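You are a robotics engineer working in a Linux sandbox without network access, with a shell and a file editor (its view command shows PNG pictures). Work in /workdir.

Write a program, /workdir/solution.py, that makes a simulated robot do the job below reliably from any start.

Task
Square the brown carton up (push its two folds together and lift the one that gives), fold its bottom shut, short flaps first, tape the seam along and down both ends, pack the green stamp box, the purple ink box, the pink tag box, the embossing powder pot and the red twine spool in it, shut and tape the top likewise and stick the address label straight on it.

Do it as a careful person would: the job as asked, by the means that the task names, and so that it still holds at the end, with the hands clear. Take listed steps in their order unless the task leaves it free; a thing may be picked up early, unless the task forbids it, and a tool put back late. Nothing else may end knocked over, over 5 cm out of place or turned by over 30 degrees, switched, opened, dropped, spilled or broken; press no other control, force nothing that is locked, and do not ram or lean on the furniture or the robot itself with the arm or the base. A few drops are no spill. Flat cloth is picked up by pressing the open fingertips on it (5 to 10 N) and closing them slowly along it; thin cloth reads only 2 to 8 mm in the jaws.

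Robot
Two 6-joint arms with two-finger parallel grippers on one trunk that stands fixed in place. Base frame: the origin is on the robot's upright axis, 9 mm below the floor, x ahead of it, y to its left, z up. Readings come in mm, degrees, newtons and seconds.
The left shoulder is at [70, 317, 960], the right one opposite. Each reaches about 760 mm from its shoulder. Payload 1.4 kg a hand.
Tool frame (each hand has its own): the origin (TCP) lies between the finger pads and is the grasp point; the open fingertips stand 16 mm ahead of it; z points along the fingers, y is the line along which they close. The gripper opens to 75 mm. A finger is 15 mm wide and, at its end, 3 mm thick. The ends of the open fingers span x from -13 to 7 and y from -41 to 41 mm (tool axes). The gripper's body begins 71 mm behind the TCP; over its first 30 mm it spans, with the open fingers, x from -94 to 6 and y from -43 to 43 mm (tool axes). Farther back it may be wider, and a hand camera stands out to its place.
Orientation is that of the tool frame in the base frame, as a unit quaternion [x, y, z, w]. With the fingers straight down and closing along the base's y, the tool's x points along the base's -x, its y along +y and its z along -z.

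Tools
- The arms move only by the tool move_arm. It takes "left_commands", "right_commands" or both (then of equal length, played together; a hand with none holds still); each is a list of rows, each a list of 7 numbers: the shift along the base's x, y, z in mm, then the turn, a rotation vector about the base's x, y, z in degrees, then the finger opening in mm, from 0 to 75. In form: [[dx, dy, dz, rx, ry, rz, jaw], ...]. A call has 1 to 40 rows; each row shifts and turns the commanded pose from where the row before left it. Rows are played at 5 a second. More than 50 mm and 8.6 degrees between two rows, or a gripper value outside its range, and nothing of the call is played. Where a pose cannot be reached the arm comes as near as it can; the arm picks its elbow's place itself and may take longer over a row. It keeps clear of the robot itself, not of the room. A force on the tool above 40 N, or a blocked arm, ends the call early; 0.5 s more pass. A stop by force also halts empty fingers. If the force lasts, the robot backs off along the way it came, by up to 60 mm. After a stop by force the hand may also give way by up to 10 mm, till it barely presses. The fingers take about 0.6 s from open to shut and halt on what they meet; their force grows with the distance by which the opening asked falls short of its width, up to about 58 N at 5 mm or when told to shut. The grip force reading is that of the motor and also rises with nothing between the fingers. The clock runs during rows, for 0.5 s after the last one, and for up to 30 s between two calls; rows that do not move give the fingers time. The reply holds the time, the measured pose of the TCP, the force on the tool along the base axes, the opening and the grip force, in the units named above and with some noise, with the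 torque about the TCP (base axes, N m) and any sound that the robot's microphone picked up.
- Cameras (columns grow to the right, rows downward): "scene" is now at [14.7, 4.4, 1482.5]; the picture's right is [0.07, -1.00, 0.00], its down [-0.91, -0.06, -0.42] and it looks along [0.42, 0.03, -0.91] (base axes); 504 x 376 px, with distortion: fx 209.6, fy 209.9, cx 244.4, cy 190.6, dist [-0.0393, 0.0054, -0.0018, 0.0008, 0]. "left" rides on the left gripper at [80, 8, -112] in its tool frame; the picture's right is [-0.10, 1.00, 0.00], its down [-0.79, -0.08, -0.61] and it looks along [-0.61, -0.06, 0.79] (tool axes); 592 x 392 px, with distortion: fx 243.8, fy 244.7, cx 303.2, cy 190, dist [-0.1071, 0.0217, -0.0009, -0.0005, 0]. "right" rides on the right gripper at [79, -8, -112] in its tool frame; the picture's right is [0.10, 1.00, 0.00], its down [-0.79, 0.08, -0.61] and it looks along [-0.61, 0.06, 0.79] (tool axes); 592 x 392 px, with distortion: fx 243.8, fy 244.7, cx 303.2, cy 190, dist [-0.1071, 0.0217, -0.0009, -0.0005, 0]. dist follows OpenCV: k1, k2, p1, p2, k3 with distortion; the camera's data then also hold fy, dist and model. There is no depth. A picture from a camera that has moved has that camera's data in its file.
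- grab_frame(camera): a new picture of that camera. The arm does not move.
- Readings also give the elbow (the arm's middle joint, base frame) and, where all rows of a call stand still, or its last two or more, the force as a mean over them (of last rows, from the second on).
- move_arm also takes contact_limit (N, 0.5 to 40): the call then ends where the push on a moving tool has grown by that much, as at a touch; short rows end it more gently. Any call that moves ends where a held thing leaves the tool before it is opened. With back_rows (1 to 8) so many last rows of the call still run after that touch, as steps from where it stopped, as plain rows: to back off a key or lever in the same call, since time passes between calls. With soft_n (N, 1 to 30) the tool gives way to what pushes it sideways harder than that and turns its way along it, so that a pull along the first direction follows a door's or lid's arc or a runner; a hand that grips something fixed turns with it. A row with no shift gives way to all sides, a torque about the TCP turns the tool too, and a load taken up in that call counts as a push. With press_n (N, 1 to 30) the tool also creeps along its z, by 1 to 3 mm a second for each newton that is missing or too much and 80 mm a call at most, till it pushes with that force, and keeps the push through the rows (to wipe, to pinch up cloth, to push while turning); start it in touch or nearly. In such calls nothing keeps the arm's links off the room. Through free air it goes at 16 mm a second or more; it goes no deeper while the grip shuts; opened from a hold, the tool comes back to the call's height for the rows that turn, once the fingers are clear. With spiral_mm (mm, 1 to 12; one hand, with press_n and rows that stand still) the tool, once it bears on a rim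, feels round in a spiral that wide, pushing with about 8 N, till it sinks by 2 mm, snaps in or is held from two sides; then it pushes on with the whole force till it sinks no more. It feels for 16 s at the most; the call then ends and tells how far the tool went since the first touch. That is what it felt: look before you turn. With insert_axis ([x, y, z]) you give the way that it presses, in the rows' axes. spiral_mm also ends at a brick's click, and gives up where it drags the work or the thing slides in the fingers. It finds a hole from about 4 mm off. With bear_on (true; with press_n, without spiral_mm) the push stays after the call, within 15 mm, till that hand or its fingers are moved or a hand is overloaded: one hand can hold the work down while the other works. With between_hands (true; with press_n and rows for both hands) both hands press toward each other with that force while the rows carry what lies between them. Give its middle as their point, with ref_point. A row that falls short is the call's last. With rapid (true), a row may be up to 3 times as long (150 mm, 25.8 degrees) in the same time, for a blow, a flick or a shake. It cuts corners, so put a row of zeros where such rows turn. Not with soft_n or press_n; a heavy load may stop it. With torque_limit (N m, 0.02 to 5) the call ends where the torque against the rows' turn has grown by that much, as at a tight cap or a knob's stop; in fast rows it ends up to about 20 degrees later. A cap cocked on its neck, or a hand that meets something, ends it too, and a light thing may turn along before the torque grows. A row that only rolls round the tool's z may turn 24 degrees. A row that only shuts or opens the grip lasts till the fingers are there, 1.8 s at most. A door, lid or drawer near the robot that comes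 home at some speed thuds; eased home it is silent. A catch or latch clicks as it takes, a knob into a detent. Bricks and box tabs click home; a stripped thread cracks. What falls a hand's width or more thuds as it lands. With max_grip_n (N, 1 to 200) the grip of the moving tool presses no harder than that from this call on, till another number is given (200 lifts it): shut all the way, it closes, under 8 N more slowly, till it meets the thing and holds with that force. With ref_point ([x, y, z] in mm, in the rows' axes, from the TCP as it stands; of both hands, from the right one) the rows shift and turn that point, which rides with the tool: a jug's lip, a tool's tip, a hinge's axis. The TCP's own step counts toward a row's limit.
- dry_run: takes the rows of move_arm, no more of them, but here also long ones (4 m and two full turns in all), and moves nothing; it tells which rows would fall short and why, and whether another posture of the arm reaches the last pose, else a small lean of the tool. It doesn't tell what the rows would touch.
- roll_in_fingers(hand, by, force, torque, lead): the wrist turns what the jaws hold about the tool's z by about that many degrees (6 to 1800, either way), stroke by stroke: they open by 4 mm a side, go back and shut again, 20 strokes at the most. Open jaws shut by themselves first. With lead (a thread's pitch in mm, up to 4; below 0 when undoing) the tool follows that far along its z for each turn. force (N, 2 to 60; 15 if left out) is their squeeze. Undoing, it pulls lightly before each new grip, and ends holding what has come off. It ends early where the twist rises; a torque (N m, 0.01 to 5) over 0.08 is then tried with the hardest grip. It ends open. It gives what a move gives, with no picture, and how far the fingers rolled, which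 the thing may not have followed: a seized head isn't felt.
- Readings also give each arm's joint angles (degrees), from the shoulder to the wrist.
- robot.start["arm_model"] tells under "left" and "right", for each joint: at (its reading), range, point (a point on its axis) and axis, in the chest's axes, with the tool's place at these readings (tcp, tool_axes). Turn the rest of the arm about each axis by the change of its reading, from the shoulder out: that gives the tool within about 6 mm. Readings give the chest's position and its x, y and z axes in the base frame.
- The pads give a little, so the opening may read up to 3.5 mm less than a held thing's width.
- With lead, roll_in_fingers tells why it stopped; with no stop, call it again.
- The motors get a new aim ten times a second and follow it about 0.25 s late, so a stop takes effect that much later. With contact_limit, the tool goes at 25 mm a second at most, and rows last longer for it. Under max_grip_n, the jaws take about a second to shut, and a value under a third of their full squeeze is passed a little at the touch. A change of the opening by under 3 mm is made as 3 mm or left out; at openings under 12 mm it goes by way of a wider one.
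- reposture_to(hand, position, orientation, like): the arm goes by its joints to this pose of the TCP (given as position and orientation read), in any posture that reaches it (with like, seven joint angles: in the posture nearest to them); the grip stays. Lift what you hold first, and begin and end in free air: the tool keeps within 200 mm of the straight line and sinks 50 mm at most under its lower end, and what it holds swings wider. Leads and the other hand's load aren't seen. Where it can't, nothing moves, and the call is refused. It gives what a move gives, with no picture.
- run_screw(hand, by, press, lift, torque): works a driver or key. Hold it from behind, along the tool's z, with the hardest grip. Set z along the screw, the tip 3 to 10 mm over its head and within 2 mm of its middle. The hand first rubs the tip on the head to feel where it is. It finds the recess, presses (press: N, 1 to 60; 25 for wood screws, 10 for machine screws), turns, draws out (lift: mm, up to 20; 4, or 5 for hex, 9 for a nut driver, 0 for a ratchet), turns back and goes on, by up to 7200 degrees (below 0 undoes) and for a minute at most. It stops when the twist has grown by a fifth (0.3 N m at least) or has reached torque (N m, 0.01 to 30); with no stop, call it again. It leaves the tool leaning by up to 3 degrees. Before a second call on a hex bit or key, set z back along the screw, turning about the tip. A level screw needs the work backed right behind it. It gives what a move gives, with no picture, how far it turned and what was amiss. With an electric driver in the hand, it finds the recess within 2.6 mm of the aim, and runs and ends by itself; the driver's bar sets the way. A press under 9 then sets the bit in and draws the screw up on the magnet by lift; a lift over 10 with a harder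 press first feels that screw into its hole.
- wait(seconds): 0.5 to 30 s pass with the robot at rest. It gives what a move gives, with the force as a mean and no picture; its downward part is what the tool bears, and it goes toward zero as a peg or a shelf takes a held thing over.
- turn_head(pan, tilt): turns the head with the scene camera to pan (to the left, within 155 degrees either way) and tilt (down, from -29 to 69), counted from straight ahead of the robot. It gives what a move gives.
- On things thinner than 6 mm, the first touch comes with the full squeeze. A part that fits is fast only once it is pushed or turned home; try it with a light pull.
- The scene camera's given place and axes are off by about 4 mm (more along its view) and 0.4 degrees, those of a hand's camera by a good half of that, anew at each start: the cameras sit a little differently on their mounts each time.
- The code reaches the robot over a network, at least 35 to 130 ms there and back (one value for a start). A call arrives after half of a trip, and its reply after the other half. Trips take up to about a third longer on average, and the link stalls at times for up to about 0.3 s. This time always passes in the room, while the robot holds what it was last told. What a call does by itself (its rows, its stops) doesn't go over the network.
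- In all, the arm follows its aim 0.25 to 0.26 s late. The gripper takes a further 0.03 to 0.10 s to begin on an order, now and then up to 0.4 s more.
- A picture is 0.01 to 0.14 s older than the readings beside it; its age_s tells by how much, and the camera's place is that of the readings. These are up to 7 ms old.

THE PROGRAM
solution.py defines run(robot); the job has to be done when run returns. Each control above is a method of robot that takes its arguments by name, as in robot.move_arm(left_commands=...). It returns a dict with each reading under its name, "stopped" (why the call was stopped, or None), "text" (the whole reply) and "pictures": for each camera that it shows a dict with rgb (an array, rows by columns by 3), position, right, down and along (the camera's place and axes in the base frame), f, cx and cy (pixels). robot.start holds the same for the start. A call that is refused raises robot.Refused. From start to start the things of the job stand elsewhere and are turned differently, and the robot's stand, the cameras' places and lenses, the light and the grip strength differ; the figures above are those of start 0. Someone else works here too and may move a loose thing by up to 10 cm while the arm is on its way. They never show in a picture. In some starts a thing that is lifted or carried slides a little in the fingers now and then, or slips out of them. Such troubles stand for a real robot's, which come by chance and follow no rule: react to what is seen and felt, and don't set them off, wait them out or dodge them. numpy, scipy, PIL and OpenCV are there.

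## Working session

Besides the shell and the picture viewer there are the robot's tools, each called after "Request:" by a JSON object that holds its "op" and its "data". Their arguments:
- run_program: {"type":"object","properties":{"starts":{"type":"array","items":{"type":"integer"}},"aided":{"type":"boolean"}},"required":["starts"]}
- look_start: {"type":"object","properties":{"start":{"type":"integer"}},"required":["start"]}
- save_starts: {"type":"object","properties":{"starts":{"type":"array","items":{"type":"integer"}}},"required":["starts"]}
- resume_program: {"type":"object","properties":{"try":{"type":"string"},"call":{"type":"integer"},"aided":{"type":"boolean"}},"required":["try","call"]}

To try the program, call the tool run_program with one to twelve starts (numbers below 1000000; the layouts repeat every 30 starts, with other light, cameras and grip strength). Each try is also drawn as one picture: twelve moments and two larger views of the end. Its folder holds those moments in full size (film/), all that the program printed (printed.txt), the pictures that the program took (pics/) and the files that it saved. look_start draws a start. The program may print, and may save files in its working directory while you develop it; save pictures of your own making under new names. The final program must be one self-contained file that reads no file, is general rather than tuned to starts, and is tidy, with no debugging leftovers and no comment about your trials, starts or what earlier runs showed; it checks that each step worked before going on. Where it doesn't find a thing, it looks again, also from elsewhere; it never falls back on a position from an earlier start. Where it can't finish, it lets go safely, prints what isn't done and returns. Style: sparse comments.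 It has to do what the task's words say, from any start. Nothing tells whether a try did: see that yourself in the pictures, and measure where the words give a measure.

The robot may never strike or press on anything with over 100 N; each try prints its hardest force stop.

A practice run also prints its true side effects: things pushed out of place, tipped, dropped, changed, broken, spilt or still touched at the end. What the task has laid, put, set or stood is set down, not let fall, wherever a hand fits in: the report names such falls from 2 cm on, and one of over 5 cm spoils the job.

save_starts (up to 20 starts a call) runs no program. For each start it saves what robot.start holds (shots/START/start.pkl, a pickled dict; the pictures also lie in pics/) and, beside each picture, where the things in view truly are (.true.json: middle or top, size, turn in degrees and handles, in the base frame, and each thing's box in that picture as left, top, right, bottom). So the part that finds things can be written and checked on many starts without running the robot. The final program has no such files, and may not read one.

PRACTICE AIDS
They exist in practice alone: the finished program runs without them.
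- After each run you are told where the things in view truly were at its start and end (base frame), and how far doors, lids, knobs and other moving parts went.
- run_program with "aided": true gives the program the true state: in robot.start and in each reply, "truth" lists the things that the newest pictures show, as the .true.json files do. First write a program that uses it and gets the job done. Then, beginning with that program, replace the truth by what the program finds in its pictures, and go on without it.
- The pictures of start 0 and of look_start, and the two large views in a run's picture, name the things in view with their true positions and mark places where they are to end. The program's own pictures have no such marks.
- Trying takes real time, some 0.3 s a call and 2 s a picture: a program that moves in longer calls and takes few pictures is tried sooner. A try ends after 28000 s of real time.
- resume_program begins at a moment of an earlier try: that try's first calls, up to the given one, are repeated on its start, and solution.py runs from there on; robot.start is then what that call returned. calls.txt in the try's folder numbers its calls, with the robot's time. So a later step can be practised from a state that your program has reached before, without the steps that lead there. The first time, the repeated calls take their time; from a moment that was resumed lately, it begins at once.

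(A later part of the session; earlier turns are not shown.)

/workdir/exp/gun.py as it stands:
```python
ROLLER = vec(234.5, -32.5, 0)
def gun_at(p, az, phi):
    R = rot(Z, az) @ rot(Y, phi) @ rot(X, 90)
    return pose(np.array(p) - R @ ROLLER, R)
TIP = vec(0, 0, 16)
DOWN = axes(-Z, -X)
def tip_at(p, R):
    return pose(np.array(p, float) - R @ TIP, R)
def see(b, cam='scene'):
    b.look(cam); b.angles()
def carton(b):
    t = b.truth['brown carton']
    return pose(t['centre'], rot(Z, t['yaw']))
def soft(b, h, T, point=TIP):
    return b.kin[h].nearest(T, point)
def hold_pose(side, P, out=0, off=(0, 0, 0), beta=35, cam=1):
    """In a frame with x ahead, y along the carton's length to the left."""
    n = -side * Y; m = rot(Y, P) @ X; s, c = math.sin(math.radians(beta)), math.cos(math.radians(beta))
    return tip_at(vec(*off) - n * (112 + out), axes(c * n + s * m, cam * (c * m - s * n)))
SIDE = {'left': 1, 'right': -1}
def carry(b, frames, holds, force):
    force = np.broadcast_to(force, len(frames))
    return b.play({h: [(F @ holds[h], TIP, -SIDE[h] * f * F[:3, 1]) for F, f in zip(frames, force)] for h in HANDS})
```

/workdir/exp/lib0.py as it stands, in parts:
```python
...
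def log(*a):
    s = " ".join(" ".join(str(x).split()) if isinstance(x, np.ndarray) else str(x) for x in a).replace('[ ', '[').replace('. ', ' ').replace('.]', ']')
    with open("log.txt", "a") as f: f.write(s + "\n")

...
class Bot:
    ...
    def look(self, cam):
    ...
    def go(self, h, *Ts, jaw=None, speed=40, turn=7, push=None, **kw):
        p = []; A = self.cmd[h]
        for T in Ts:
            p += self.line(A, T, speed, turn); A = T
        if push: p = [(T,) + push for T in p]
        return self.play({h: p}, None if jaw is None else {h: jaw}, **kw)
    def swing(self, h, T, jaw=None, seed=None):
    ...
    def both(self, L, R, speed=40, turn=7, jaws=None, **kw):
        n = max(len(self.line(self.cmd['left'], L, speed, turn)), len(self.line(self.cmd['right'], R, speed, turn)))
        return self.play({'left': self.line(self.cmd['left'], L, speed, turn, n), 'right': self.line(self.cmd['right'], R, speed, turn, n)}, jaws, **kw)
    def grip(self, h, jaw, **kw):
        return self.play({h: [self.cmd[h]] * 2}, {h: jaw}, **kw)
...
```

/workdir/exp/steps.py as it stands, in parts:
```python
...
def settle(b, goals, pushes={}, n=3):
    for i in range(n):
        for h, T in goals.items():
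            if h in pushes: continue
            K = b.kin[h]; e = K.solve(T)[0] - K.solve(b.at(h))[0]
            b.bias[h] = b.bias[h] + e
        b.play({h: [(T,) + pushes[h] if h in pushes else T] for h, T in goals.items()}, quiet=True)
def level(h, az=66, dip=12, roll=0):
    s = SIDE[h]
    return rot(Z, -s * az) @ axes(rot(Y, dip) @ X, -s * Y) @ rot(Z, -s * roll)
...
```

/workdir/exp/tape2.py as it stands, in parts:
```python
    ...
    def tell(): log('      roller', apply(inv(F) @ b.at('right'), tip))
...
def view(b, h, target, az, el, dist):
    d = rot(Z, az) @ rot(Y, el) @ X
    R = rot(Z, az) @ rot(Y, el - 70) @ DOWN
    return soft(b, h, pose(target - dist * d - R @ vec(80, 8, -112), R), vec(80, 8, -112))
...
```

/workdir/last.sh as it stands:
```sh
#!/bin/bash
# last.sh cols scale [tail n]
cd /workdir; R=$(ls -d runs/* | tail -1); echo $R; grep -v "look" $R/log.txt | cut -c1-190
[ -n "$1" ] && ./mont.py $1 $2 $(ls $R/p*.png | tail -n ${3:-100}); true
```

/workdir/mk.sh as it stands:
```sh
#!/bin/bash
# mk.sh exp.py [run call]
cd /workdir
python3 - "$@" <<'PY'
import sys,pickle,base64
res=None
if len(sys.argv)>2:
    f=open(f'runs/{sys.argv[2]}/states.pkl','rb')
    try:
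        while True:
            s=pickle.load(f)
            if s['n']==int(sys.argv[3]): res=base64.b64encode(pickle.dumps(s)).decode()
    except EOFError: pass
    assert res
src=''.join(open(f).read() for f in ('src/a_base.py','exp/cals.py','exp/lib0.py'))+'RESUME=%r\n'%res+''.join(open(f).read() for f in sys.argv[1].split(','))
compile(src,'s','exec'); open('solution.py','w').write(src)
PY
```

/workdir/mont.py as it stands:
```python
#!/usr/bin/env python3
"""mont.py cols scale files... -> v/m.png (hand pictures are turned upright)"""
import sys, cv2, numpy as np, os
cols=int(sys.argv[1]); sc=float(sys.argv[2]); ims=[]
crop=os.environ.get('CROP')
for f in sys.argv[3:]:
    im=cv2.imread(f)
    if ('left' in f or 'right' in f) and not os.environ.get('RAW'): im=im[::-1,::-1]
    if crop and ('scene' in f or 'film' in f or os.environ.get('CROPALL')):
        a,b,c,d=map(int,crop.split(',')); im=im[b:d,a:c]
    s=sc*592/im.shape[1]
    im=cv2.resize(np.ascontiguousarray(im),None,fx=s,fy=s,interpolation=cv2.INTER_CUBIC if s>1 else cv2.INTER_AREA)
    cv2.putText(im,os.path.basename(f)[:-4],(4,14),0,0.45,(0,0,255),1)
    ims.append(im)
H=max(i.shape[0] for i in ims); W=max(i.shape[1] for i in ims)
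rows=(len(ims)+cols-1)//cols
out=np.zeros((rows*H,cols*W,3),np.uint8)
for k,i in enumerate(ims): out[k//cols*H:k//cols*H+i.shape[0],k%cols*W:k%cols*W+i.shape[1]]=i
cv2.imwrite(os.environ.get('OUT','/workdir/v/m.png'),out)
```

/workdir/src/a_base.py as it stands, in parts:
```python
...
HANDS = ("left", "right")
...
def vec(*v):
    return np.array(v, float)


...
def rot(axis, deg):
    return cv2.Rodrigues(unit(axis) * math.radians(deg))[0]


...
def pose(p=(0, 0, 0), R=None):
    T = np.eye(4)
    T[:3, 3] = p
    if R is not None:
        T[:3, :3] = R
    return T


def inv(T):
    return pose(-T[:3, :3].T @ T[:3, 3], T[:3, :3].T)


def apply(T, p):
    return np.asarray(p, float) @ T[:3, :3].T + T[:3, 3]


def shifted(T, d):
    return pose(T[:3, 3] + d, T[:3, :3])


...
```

View /workdir/v/a.png

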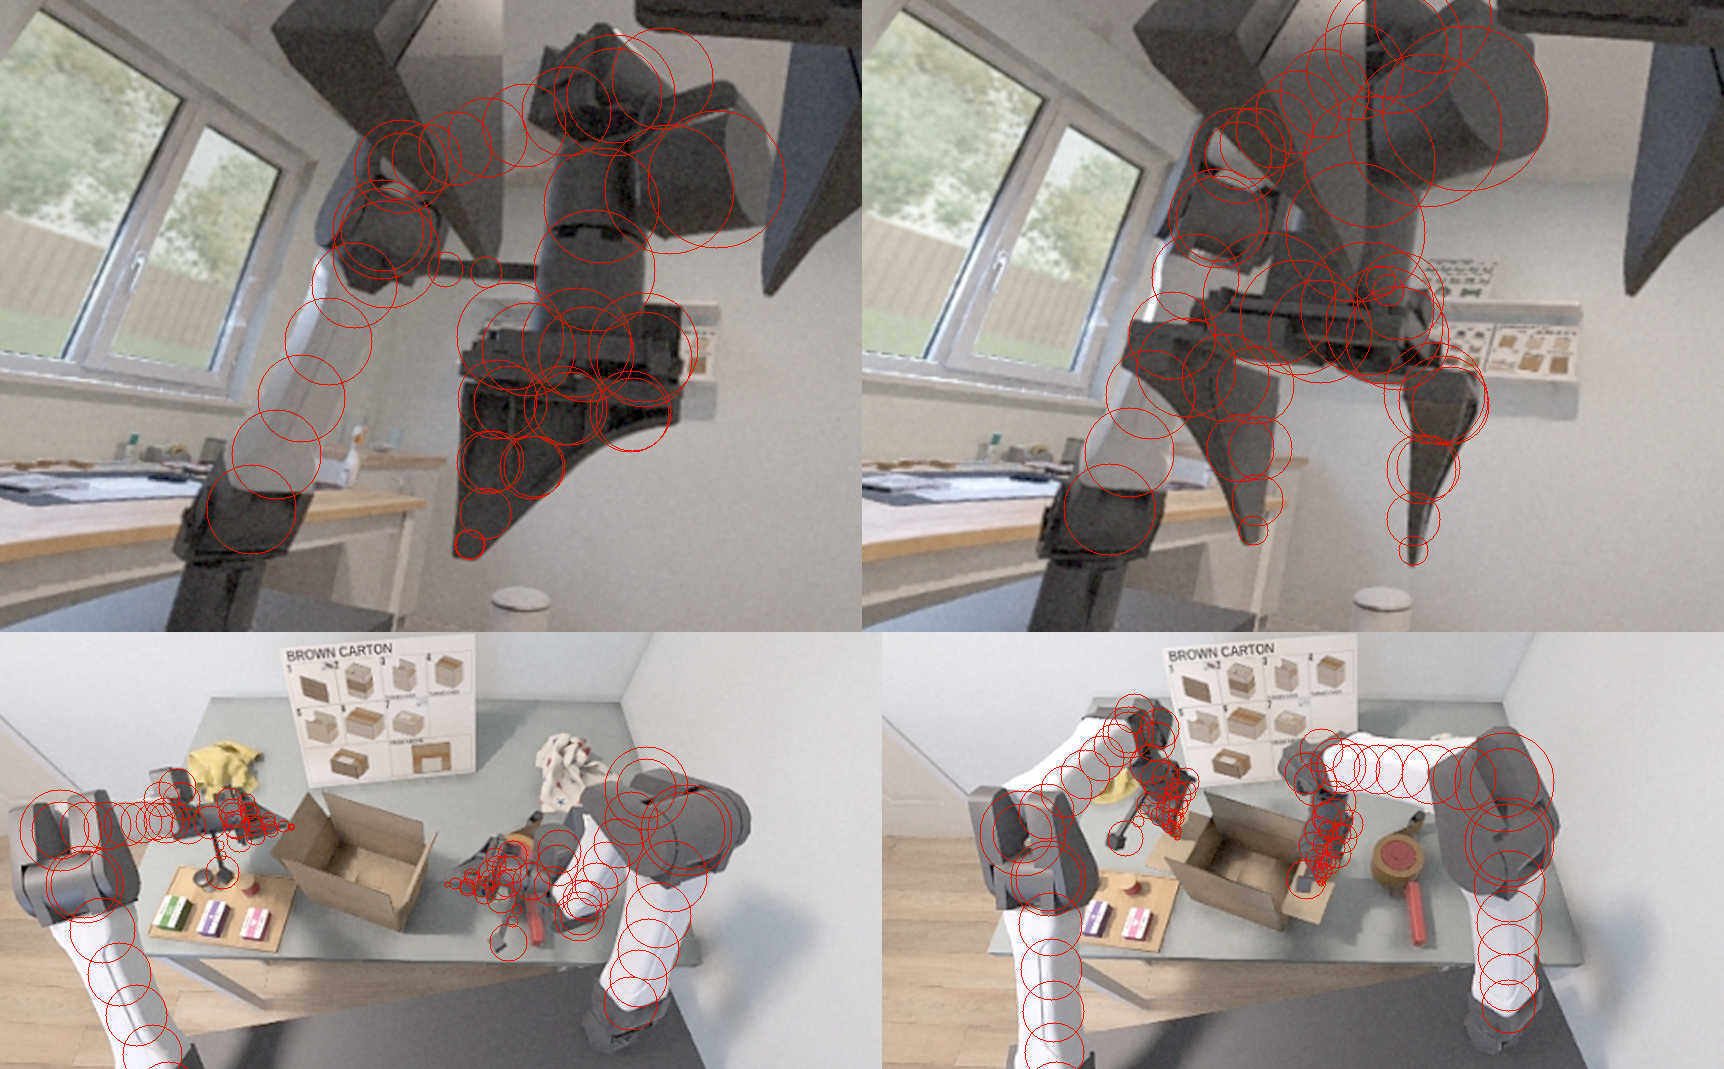

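```bash
cd /workdir
cat > exp/e38.py <<'E'
def run(robot):
    b = Bot(robot, 9); _p = b.play; b.play = lambda *a, **k: _p(*a, **dict(k, quiet=k.get('quiet', True)))
    L = pose((430, -474, 815), rot(Z, -12)) @ pose((-57, 0, 0))
    def at(x, z, dip=42): return L @ tip_at((x, 0, z), level('right', 0, dip))
    b.both(*[soft(b, h, shifted(b.cmd[h], 90 * Z)) for h in HANDS])
    b.swing('right', view(b, 'right', L[:3, 3], -20, 55, 190), jaw=30); b.look('right'); b.tell('label')
    b.swing('right', soft(b, 'right', at(-15, 80, 48))); b.go('right', soft(b, 'right', at(-15, 0, 48)), speed=15); settle(b, {'right': b.cmd['right']}); b.look('right')
    b.go('right', at(17, 0, 44), speed=6, quiet=False); b.look('right'); b.tell('label')
    b.grip('right', 14); b.look('right'); b.tell('label')
    b.grip('right', 0, quiet=False); b.look('right'); b.tell('label')
    for x, z in ((12, 15), (5, 40), (0, 80), (0, 130), (20, 200)):
        b.go('right', soft(b, 'right', at(x, z, 44)), speed=6, quiet=False); b.look('right'); b.tell('label')
    b.swing('right', tip_at((400, -150, 1060), level('right', 30, 25))); b.look('right'); b.tell('label')
    b.swing('left', view(b, 'left', vec(440, -130, 1040), -70, 10, 330), jaw=75); b.look('left'); b.look('scene'); b.tell('label')
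E
./mk.sh exp/gun.py,exp/steps.py,exp/tape2.py,exp/e38.py 041_start9 275 && python3 fake.py 9
```

```text
(no output)
```

Request:
{"op": "resume_program", "data": {"try": "041_start9", "call": 275, "aided": true}}

```text
start 9: the program ran to its end; ended at 435 s after 30 calls; force stops 0; side effects: order label is still touched; picture: runs/045_start9/film.png
truly, at the start (base frame, mm): brown carton middle [471.0, 29.0, 742.0], turned -91.0 degrees; green stamp box middle [448.0, 426.0, 762.0], turned -21.0 degrees; brown carton inside top [426.0, 30.0, 819.0], turned -91.0 degrees; purple ink box middle [417.0, 344.0, 760.0], turned -21.0 degrees; pink tag box middle [385.0, 259.0, 758.0], turned -21.0 degrees; embossing powder pot middle [510.0, 358.0, 766.0], turned -21.0 degrees; red twine spool middle [476.0, 269.0, 767.0], turned -21.0 degrees; address label middle [432.0, -468.0, 816.0], turned -102.0 degrees; red tape gun middle [393.0, -287.0, 770.0], turned -11.0 degrees; label feeder middle [458.0, -474.0, 778.0], turned -102.0 degrees; brown carton right bottom flap middle [382.0, -150.0, 745.0], turned to -0.0 degrees (shut 90.0, open 0.0); brown carton back bottom flap middle [379.0, -119.0, 752.0], turned to 0.0 degrees (shut 90.0, open 0.0); order goods board middle [449.0, 327.0, 746.0], turned -21.0 degrees; brown carton back wall middle [468.0, -121.0, 752.0], turned to 178.0 degrees (shut 90.0, open 0.0); brown carton back top flap middle [556.0, -123.0, 752.0], turned to 0.0 degrees (shut 90.0, open 0.0)
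truly, at the end (base frame, mm): brown carton middle [401.0, 8.0, 867.0], turned -90.0 degrees; green stamp box middle [438.0, 445.0, 762.0], turned -17.0 degrees; brown carton inside top [478.0, 9.0, 912.0], turned -90.0 degrees; purple ink box middle [412.0, 361.0, 760.0], turned -17.0 degrees; pink tag box middle [386.0, 275.0, 758.0], turned -17.0 degrees; embossing powder pot middle [504.0, 381.0, 766.0], turned -17.0 degrees; red twine spool middle [476.0, 290.0, 767.0], turned -17.0 degrees; address label middle [437.0, -139.0, 1034.0], turned -60.0 degrees; brown carton right bottom flap middle [479.0, -60.0, 914.0], turned to 89.5 degrees (shut 90.0, open 0.0); brown carton front bottom flap middle [440.0, 8.0, 920.0], turned to 86.9 degrees (shut 90.0, open 0.0); brown carton right wall middle [479.0, -99.0, 867.0], turned to 89.7 degrees (shut 90.0, open 0.0); brown carton back bottom flap middle [517.0, 8.0, 920.0], turned to 86.5 degrees (shut 90.0, open 0.0); brown carton right top flap middle [479.0, -99.0, 782.0], turned to -0.0 degrees (shut 90.0, open 0.0); brown carton back wall middle [555.0, 8.0, 867.0], turned to 90.3 degrees (shut 90.0, open 0.0); red tape gun middle [396.0, -282.0, 770.0], turned -10.0 degrees; brown carton front top flap middle [402.0, 8.0, 778.0], turned to 0.7 degrees (shut 90.0, open 0.0)
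truly, parts that move: brown carton right bottom flap turns from 90 (shut) to 0 (open) degrees: -0 at the start, -0 to 89.5 on the way, 89.5 at the end; brown carton back bottom flap turns from 90 (shut) to 0 (open) degrees: 0 at the start, 0 to 86.5 on the way, 86.5 at the end; brown carton back wall turns from 90 (shut) to 0 (open) degrees: 178 at the start, 90.3 to 178 on the way, 90.3 at the end; brown carton back top flap turns from 90 (shut) to 0 (open) degrees: 0 at the start, 0 to 0 on the way, 0 at the end; brown carton left bottom flap turns from 90 (shut) to 0 (open) degrees: 89.5 at the start, 89.5 to 89.5 on the way, 89.5 at the end; brown carton left wall turns from 90 (shut) to 0 (open) degrees: 89.7 at the start, 89.7 to 89.7 on the way, 89.7 at the end; brown carton right wall turns from 90 (shut) to 0 (open) degrees: 89.7 at the start, 89.7 to 89.7 on the way, 89.7 at the end; brown carton front bottom flap turns from 90 (shut) to 0 (open) degrees: 86.9 at the start, 86.9 to 86.9 on the way, 86.9 at the end
```

```bash
cd /workdir && ./last.sh 5 0.6
```

```text
runs/045_start9
      address label {'centre': [432.0, -468.0, 816.0], 'size': [76.0, 114.0, 0.0], 'yaw': -102.0, 'tilt': 0, 'foot_top_z': [815.0, 817.0]}
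      label feeder {'centre': [458.0, -474.0, 778.0], 'size': [120.0, 118.0, 75.0], 'yaw': -102.0, 'tilt': 0, 'foot_top_z': [741.0, 816.0]}
285 t416 r [375 -461 823] err [-4.8 2.5 -3.2] [0.8 1 0.2] F [-2 1 1] push [1.2 -0 -0.3] w 30.0 
      address label {'centre': [432.0, -468.0, 816.0], 'size': [76.0, 114.0, 0.0], 'yaw': -102.0, 'tilt': 0, 'foot_top_z': [816.0, 817.0]}
      label feeder {'centre': [458.0, -474.0, 778.0], 'size': [120.0, 118.0, 75.0], 'yaw': -102.0, 'tilt': 0, 'foot_top_z': [741.0, 816.0]}
      address label {'centre': [438.0, -470.0, 821.0], 'size': [76.0, 114.0, 0.0], 'yaw': -102.0, 'tilt': 0, 'foot_top_z': [816.0, 827.0]}
      label feeder {'centre': [458.0, -474.0, 778.0], 'size': [120.0, 118.0, 75.0], 'yaw': -102.0, 'tilt': 0, 'foot_top_z': [741.0, 816.0]}
289 t418 r [381 -464 836] err [1.2 -0.7 9.4] [0.1 -1.9 0.2] F [-6 2 6] push [5.9 -0.2 -5.8] w 0.4 
      address label {'centre': [444.0, -472.0, 828.0], 'size': [76.0, 114.0, 0.0], 'yaw': -102.0, 'tilt': 0, 'foot_top_z': [816.0, 841.0]}
      label feeder {'centre': [458.0, -474.0, 778.0], 'size': [120.0, 118.0, 75.0], 'yaw': -102.0, 'tilt': 0, 'foot_top_z': [741.0, 816.0]}
291 t420 r [377 -462 843] err [1.8 0.6 1.8] [0.6 -0.7 0.5] F [2 -1 -1] push [-2 -0.4 0.5] w 0.4 
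      address label {'centre': [439.0, -469.0, 831.0], 'size': [76.0, 114.0, 0.0], 'yaw': -102.0, 'tilt': 8, 'foot_top_z': [816.0, 847.0]}
      label feeder {'centre': [458.0, -474.0, 778.0], 'size': [120.0, 118.0, 75.0], 'yaw': -102.0, 'tilt': 0, 'foot_top_z': [741.0, 816.0]}
293 t421 r [368 -458 864] err [0.5 2.4 -1.8] [0.6 -0.2 0.3] F [4 -2 -3] push [-5.5 -0.1 3.2] w 0.4 
      address label {'centre': [429.0, -464.0, 842.0], 'size': [76.0, 114.0, 0.0], 'yaw': -102.0, 'tilt': 26, 'foot_top_z': [816.0, 868.0]}
      label feeder {'centre': [458.0, -474.0, 778.0], 'size': [120.0, 118.0, 75.0], 'yaw': -102.0, 'tilt': 0, 'foot_top_z': [741.0, 816.0]}
295 t423 r [363 -459 904] err [-0.3 0.8 -1.7] [0.3 0.2 -0 ] F [0 1 -2] push [-3.4 0.3 2.2] w 0.4 
      address label {'centre': [409.0, -463.0, 863.0], 'size': [76.0, 114.0, 0.0], 'yaw': -102.0, 'tilt': 54, 'foot_top_z': [818.0, 907.0]}
      label feeder {'centre': [458.0, -474.0, 778.0], 'size': [120.0, 118.0, 75.0], 'yaw': -102.0, 'tilt': 0, 'foot_top_z': [741.0, 816.0]}
297 t426 r [362 -457 954] err [-1.3 2.4 -2.4] [0.2 0.1 0.2] F [-0 1 -5] push [-3.2 0.3 2 ] w 0.4 
      address label {'centre': [407.0, -462.0, 911.0], 'size': [76.0, 114.0, 0.0], 'yaw': -102.0, 'tilt': 54, 'foot_top_z': [866.0, 955.0]}
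      label feeder {'centre': [458.0, -474.0, 778.0], 'size': [120.0, 118.0, 75.0], 'yaw': -102.0, 'tilt': 0, 'foot_top_z': [741.0, 816.0]}
299 t429 r [381 -463 1025] err [-1.8 1.2 -0.8] [-0.3 -0.2 0.3] F [-0 0 -1] push [-1.9 0.3 0.7] w 0.4 
      address label {'centre': [425.0, -468.0, 983.0], 'size': [76.0, 114.0, 0.0], 'yaw': -102.0, 'tilt': 53, 'foot_top_z': [938.0, 1027.0]}
      label feeder {'centre': [458.0, -474.0, 778.0], 'size': [120.0, 118.0, 75.0], 'yaw': -102.0, 'tilt': 0, 'foot_top_z': [741.0, 816.0]}
      address label {'centre': [437.0, -139.0, 1034.0], 'size': [76.0, 114.0, 0.0], 'yaw': -60.0, 'tilt': 38, 'foot_top_z': [1001.0, 1067.0]}
      address label {'centre': [437.0, -139.0, 1034.0], 'size': [76.0, 114.0, 0.0], 'yaw': -60.0, 'tilt': 39, 'foot_top_z': [1000.0, 1067.0]}
```

View /workdir/v/m.png

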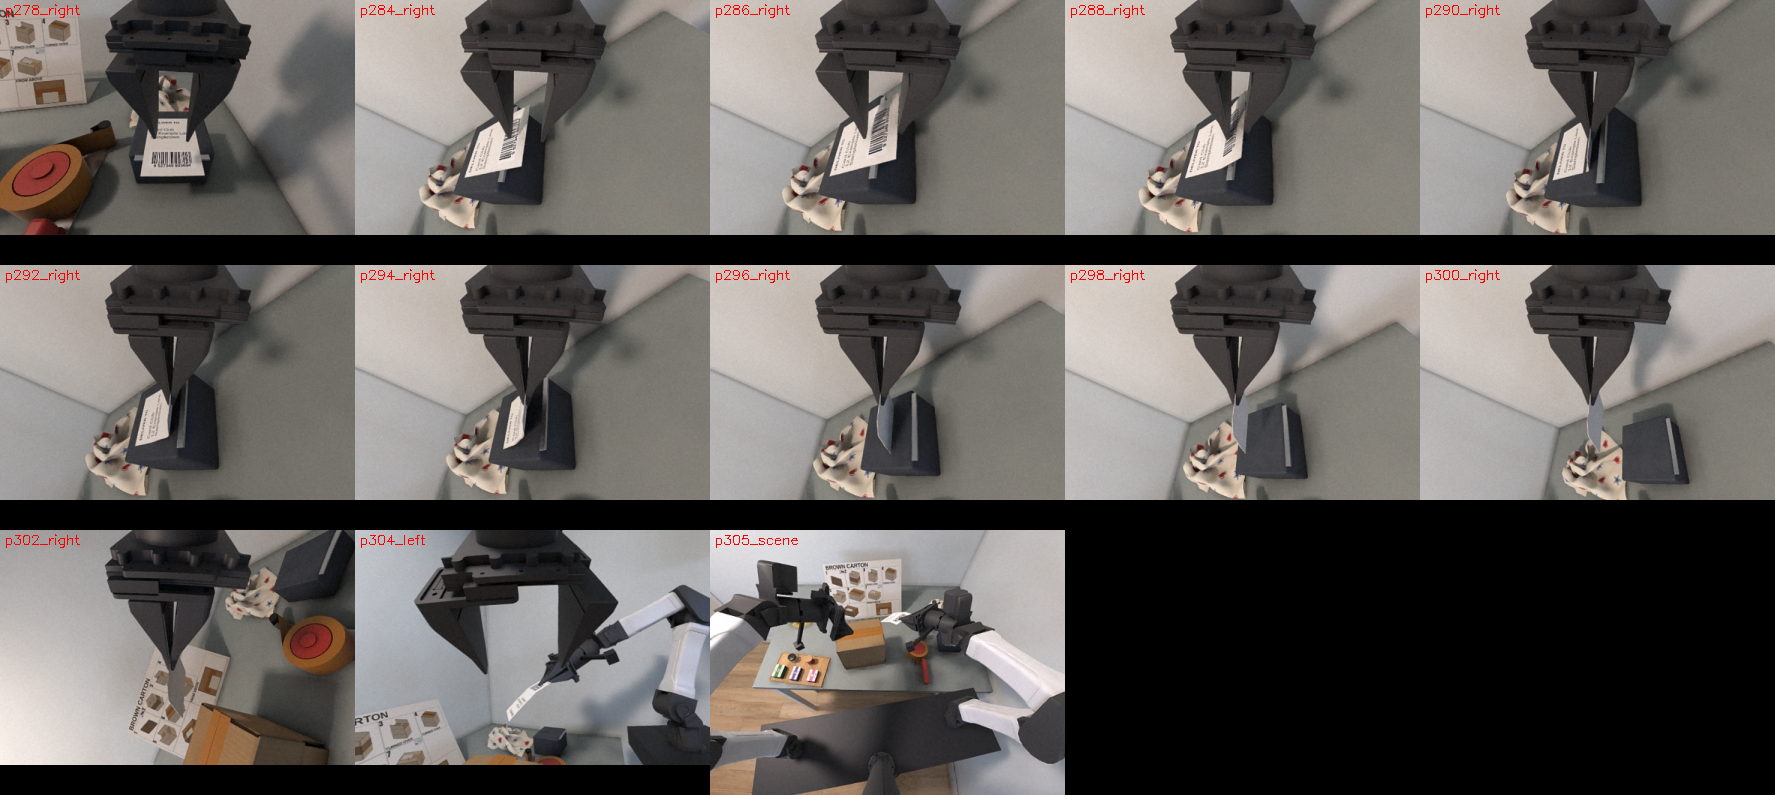

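```bash
cd /workdir
cat > exp/e39.py <<'E'
def run(robot):
    b = Bot(robot, 9); _p = b.play; b.play = lambda *a, **k: _p(*a, **dict(k, quiet=k.get('quiet', True)))
    L = pose((476, 4, 919), rot(Z, 45)) @ pose((57, 0, 0))
    def at(x, z, dip=30): return soft(b, 'right', L @ tip_at((x, 0, z), level('right', 0, dip)))
    def dab(x, y, z): return soft(b, 'left', tip_at(apply(L, (x, y, z)), rot(Z, -45) @ rot(Y, -30) @ DOWN))
    def tell(): b.look('left'); t = b.truth['address label']; log('    label', apply(inv(L), vec(*t['centre']) - (2, 5, 1)), t['yaw'], t['tilt'], t['foot_top_z'])
    b.swing('left', dab(-20, 90, 40), jaw=0)
    b.go('right', at(-72, 100), speed=15); tell()
    for x, z in ((-72, 66), (-76, 58), (-84, 44), (-91, 28), (-95, 14), (-96, 8)):
        b.go('right', at(x, z), speed=4, quiet=False); tell()
    b.go('left', dab(-30, 0, 25), dab(-30, 0, 2), speed=10); b.go('left', dab(-30, 0, 0), push=(TIP, -5 * Z), quiet=False); tell()
    b.grip('right', 10); b.look('right'); b.go('right', at(-135, 10), speed=5, quiet=False); b.look('right'); tell()
    b.go('right', at(-170, 40), speed=15); b.go('left', dab(-30, 0, 25)); b.look('right'); tell()
    b.go('left', dab(-30, 0, 2)); b.go('left', dab(-30, 0, 0), dab(-108, 0, 0), speed=8, push=(TIP, -5 * Z), quiet=False); b.go('left', dab(-108, 0, 30), dab(-20, 90, 60)); b.look('right'); tell(); see(b)
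E
./mk.sh exp/gun.py,exp/steps.py,exp/tape2.py,exp/e39.py 045_start9 305 && python3 fake.py 9
```

```text
(no output)
```

Request:
{"op": "resume_program", "data": {"try": "045_start9", "call": 305, "aided": true}}

```text
start 9: the program ran to its end; ended at 465 s after 33 calls; force stops 0; side effects: none; picture: runs/046_start9/film.png
truly, at the start (base frame, mm): brown carton middle [471.0, 29.0, 742.0], turned -91.0 degrees; green stamp box middle [448.0, 426.0, 762.0], turned -21.0 degrees; brown carton inside top [426.0, 30.0, 819.0], turned -91.0 degrees; purple ink box middle [417.0, 344.0, 760.0], turned -21.0 degrees; pink tag box middle [385.0, 259.0, 758.0], turned -21.0 degrees; embossing powder pot middle [510.0, 358.0, 766.0], turned -21.0 degrees; red twine spool middle [476.0, 269.0, 767.0], turned -21.0 degrees; address label middle [432.0, -468.0, 816.0], turned -102.0 degrees; red tape gun middle [393.0, -287.0, 770.0], turned -11.0 degrees; label feeder middle [458.0, -474.0, 778.0], turned -102.0 degrees; brown carton right bottom flap middle [382.0, -150.0, 745.0], turned to -0.0 degrees (shut 90.0, open 0.0); brown carton back bottom flap middle [379.0, -119.0, 752.0], turned to 0.0 degrees (shut 90.0, open 0.0); order goods board middle [449.0, 327.0, 746.0], turned -21.0 degrees; brown carton back wall middle [468.0, -121.0, 752.0], turned to 178.0 degrees (shut 90.0, open 0.0); brown carton back top flap middle [556.0, -123.0, 752.0], turned to 0.0 degrees (shut 90.0, open 0.0)
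truly, at the end (base frame, mm): brown carton middle [365.0, -38.0, 867.0], turned -90.0 degrees; green stamp box middle [438.0, 445.0, 762.0], turned -17.0 degrees; brown carton inside top [441.0, -38.0, 912.0], turned -90.0 degrees; purple ink box middle [412.0, 361.0, 760.0], turned -17.0 degrees; pink tag box middle [386.0, 275.0, 758.0], turned -17.0 degrees; embossing powder pot middle [504.0, 381.0, 766.0], turned -17.0 degrees; red twine spool middle [476.0, 290.0, 767.0], turned -17.0 degrees; address label middle [449.0, -42.0, 924.0], turned -45.0 degrees; brown carton front bottom flap middle [403.0, -38.0, 920.0], turned to 86.8 degrees (shut 90.0, open 0.0); brown carton right bottom flap middle [442.0, -107.0, 914.0], turned to 89.5 degrees (shut 90.0, open 0.0); brown carton back bottom flap middle [480.0, -38.0, 920.0], turned to 86.5 degrees (shut 90.0, open 0.0); brown carton left bottom flap middle [441.0, 31.0, 914.0], turned to 89.5 degrees (shut 90.0, open 0.0); brown carton left wall middle [441.0, 69.0, 867.0], turned to 89.7 degrees (shut 90.0, open 0.0); brown carton right wall middle [442.0, -145.0, 867.0], turned to 89.7 degrees (shut 90.0, open 0.0); brown carton back wall middle [518.0, -38.0, 867.0], turned to 90.3 degrees (shut 90.0, open 0.0); brown carton front top flap middle [366.0, -38.0, 778.0], turned to 1.9 degrees (shut 90.0, open 0.0)
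truly, parts that move: brown carton right bottom flap turns from 90 (shut) to 0 (open) degrees: -0 at the start, -0 to 89.5 on the way, 89.5 at the end; brown carton back bottom flap turns from 90 (shut) to 0 (open) degrees: 0 at the start, 0 to 86.5 on the way, 86.5 at the end; brown carton back wall turns from 90 (shut) to 0 (open) degrees: 178 at the start, 90.3 to 178 on the way, 90.3 at the end; brown carton back top flap turns from 90 (shut) to 0 (open) degrees: 0 at the start, 0 to 0 on the way, 0 at the end; brown carton left bottom flap turns from 90 (shut) to 0 (open) degrees: 89.5 at the start, 89.5 to 89.5 on the way, 89.5 at the end; brown carton left wall turns from 90 (shut) to 0 (open) degrees: 89.7 at the start, 89.7 to 89.7 on the way, 89.7 at the end; brown carton right wall turns from 90 (shut) to 0 (open) degrees: 89.7 at the start, 89.7 to 89.7 on the way, 89.7 at the end; brown carton front bottom flap turns from 90 (shut) to 0 (open) degrees: 86.9 at the start, 86.8 to 86.9 on the way, 86.8 at the end
```

```bash
cd /workdir && ./last.sh 5 0.6
```

```text
runs/046_start9
    label [-42.2 -10.6 75 ] -45.0 42 [959.0, 1031.0]
309 t442 r [457 -18 997] err [1.4 -1.2 3.8] [-0.2 -0.3 -0.2] F [-0 -0 1] push [-0.3 0.4 -0.1] w 0.4 
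    label [-42.2 -10.6 44 ] -45.0 43 [928.0, 1001.0]
311 t444 r [454 -20 988] err [0.8 -0.4 2.8] [-0.1 -0.2 -0.1] F [0 2 2] push [-0.7 -0.3 0.2] w 0.4 
    label [-43.6 -9.2 37 ] -45.0 39 [923.0, 992.0]
313 t445 r [448 -25 973] err [0.8 0.3 2.3] [-0.2 -0.1 -0.1] F [1 0 2] push [-1 -0.7 0.4] w 0.4 
    label [-46.4 -7.8 30 ] -44.0 30 [922.0, 977.0]
315 t447 r [443 -30 958] err [0.4 0.2 3.2] [-0.1 0 -0.1] F [0 0 1] push [-0.6 -0.1 0.3] w 0.4 
    label [-50.6 -7.8 22 ] -45.0 20 [922.0, 962.0]
317 t448 r [442 -32 945] err [2.3 0.4 3.6] [-0 -0.1 -0.1] F [-0 1 2] push [-0.8 -0.6 0.6] w 0.4 
    label [-52.1 -9.2 15 ] -44.0 9 [922.0, 949.0]
319 t450 r [441 -33 939] err [2.4 0.7 4 ] [0 -0.1 -0.2] F [0 1 2] push [-1 -1 0.6] w 0.4 
    label [-52.1 -9.2 13 ] -44.0 1 [923.0, 943.0]
322 t454 l [489 28 938] err [-0.6 -0.8 5.4] [-0.1 -0.3 0 ] F [1 1 6] push [0.9 -0.7 -6.6] w 0.0 
    label [-52.1 -9.2 13 ] -45.0 3 [922.0, 944.0]
326 t457 r [413 -59 936] err [2.1 2 -1 ] [0 0.2 0.2] F [1 1 0] push [-3.2 -4.7 2.2] w 10.3 
    label [-54.2 -9.9 4 ] -45.0 3 [920.0, 928.0]
    label [-54.2 -9.9 4 ] -45.0 3 [920.0, 928.0]
334 t463 l [449 -19 939] err [14.8 7.1 6.3] [1.1 -2.7 1.5] F [4 1 7] push [-1.3 -1.9 -5.9] w 0.0 
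    label [-113.6 -15.6 4 ] -45.0 3 [920.0, 928.0]
       BB=86 BW=90 FB=86 FT=1 LB=89 LW=89 RB=89 RW=89 ([365.0, -38.0, 867.0], -90.0, 90)
```

View /workdir/v/m.png

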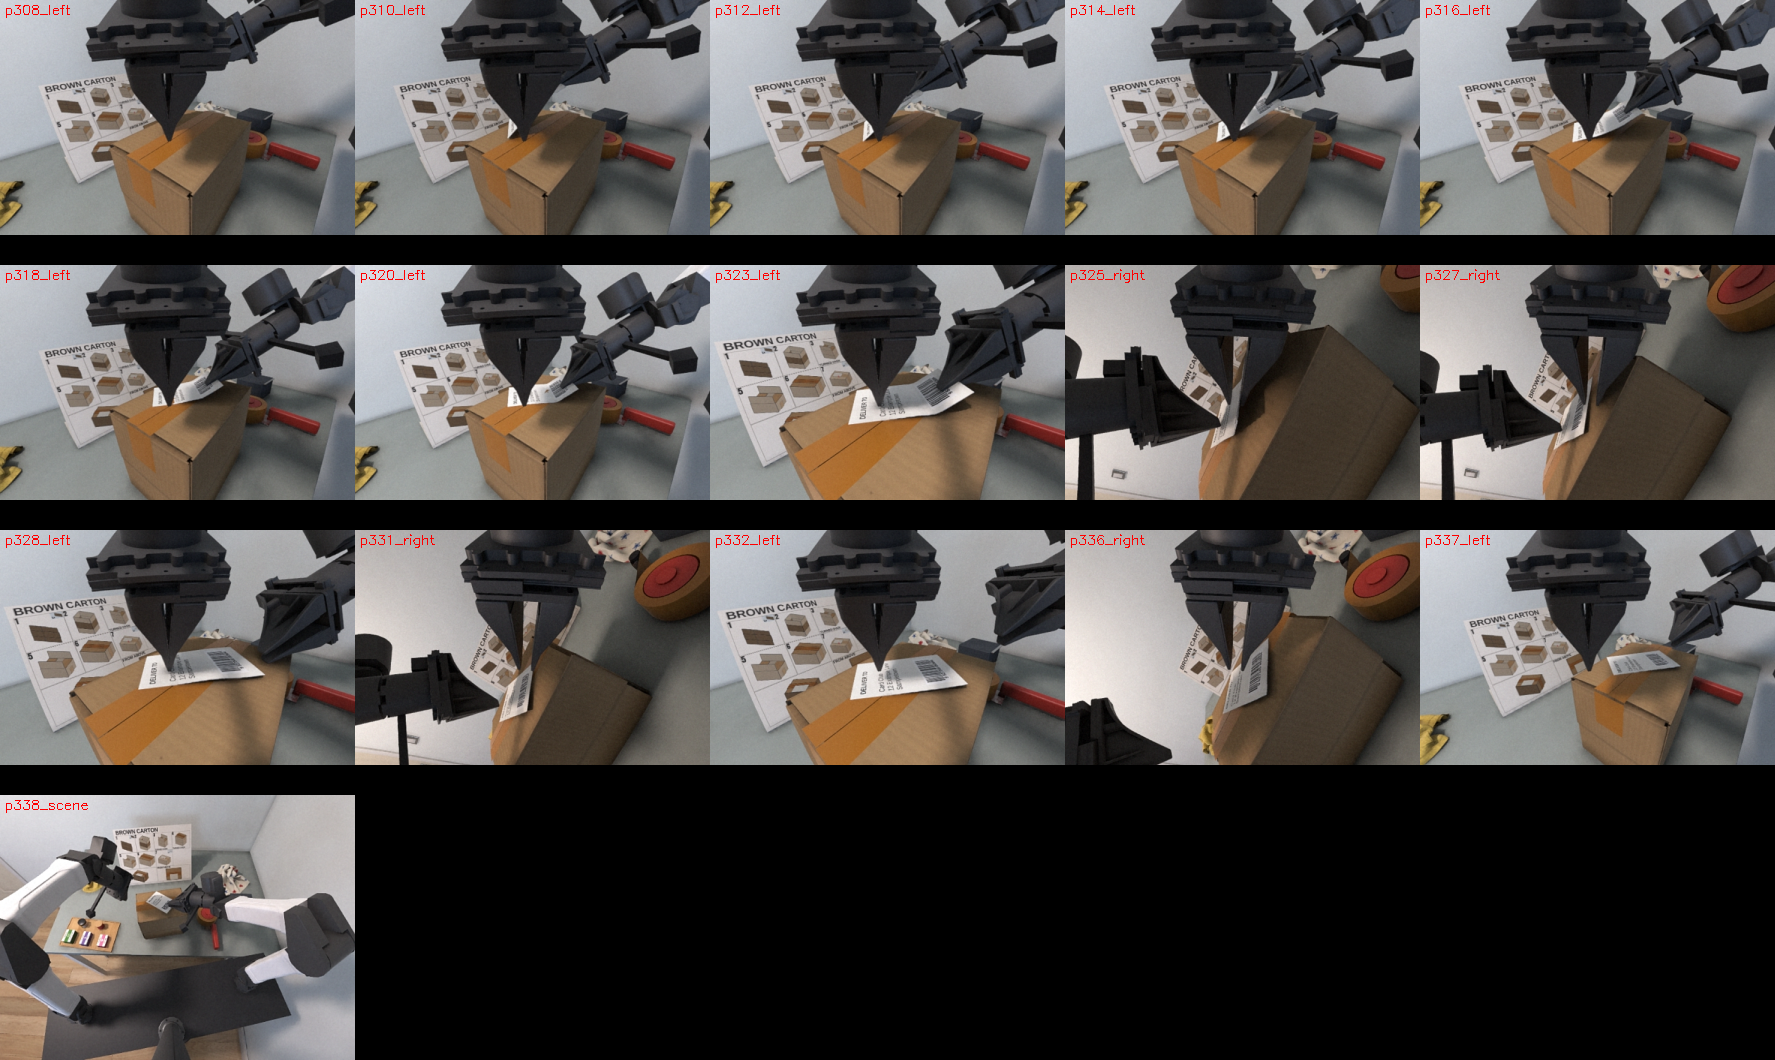

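```bash
cd /workdir
python3 - <<'E'
import cv2,numpy as np,pickle
ims=[]
for n in range(30):
    s=pickle.load(open(f'shots/{n}/start.pkl','rb')); im=s['pictures']['scene']['rgb'][...,::-1][30:260,70:440].copy()
    cv2.putText(im,str(n),(3,14),0,.5,(0,0,255),2); ims.append(im)
cv2.imwrite('v/a.png',np.vstack([np.hstack(ims[i:i+5]) for i in range(0,30,5)]))
E
cat exp/ba3.py; cat exp/e3.py | head -60
```

```text
import sys; sys.path.insert(0,'/workdir/exp')
from ba import *
import json
MID=vec(15,20,90,50,90,10)
out={}
for run in sys.argv[1:]:
    start,data,TR=tracks(run); n=len(data)
    kin={h:Kinematics(start,h) for h in HANDS}
    m=24
    sig=np.r_[[1,1,1,.1,.1,.1],([2]*6+[0.2]*6+[0.1]*6+[1.5]*3+[.15]*3)*2,[0.1]*(6*n)]
    FF=[None if h=='scene' else np.hstack([np.eye(6),np.diag(np.radians(s['q']-MID)),np.diag(np.clip(s['q']-s['q0'],-1,1))]) for h,s,p in data]
    M=[None if h=='scene' else inv(kin[h].fk(s['q']))@campose(p) for h,s,p in data]
    def pf(th):
        Ts=[];B=np.zeros((n,6,len(th)))
        for i,(h,s,p) in enumerate(data):
            if h=='scene': k=0; C=campose(p)
            else:
                o=6+m*HANDS.index(h); k=o+m-6; K=kin[h]; e=6+2*m+6*i
                T,J=K.jacobian(s['q']+FF[i]@th[o:k]+th[e:e+6])
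                C=T@M[i]
                J[:3]+=np.radians(np.cross(J[3:].T,C[:3,3]-T[:3,3])).T
                B[i,:,o:k]=J@FF[i]; B[i,:,e:e+6]=J
            B[i,:3,k:k+3]=B[i,3:,k+3:k+6]=C[:3,:3]
            Ts.append(C@pose(th[k:k+3],from_rotvec(th[k+3:k+6])))
        return np.array(Ts),B
    th,sd,T,P,cnt=bundle(TR,pf,sig,18)
    print(th[:6]);print(th[6:6+2*m].reshape(-1,6))
    out['%.1f'%start['pictures']['scene']['f']+'_%.1f'%start['pictures']['scene']['cx']]={h:th[6+m*i:6+m*(i+1)].reshape(-1,6).tolist() for i,h in enumerate(HANDS)}
    out[run.split('start')[-1]]=out['%.1f'%start['pictures']['scene']['f']+'_%.1f'%start['pictures']['scene']['cx']]
open('/workdir/exp/cals.py','w').write('CALS='+json.dumps({k:{h:np.round(a,3).tolist() for h,a in v.items()} for k,v in out.items()})+'\n')
def run(robot):
    b = Bot(robot, 9)
    g = b.truth['red tape gun']
    G0 = pose(g['handles'][0], rot(Z, g['yaw']))
    lam = 20
    H = pose((10, 0, -2), rot(Y, -lam) @ axes(-Z, -X))
    b.both(pose((300, 300, 1000), axes(-Z, -X)), shifted(G0 @ H, 120 * Z), jaws={'right': 70, 'left': 75})
    b.look('right')
    b.go('right', G0 @ H, speed=15); b.look('right')
    b.grip('right', 0); b.look('right'); b.tell('gun')
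    b.go('right', shifted(G0 @ H, 150 * Z), speed=20); b.look('right'); b.tell('gun')
    b.r = robot.wait(seconds=1); log(b.r['right_ft_force'], b.r['right_wrist_torque'])
    G = pose((330, -120, 850), rot(Z, 70))
    b.go('right', shifted(G, 60 * Z) @ H, G @ H, speed=25); b.look('scene'); b.tell('gun')
    head = apply(G, (232, -30, 25))
    for az, el, dist in [(-20, 88, 190), (-60, 88, 190), (-20, 60, 190), (-100, 50, 190)]:
        d = rot(Z, az) @ rot(Y, el) @ X
        R = rot(Z, az) @ rot(Y, el - 70) @ axes(-Z, -X)
        cam = head - dist * d
        if b.go('left', pose(cam - R @ vec(80, 8, -112), R)): b.look('left'); b.tell('gun')
```

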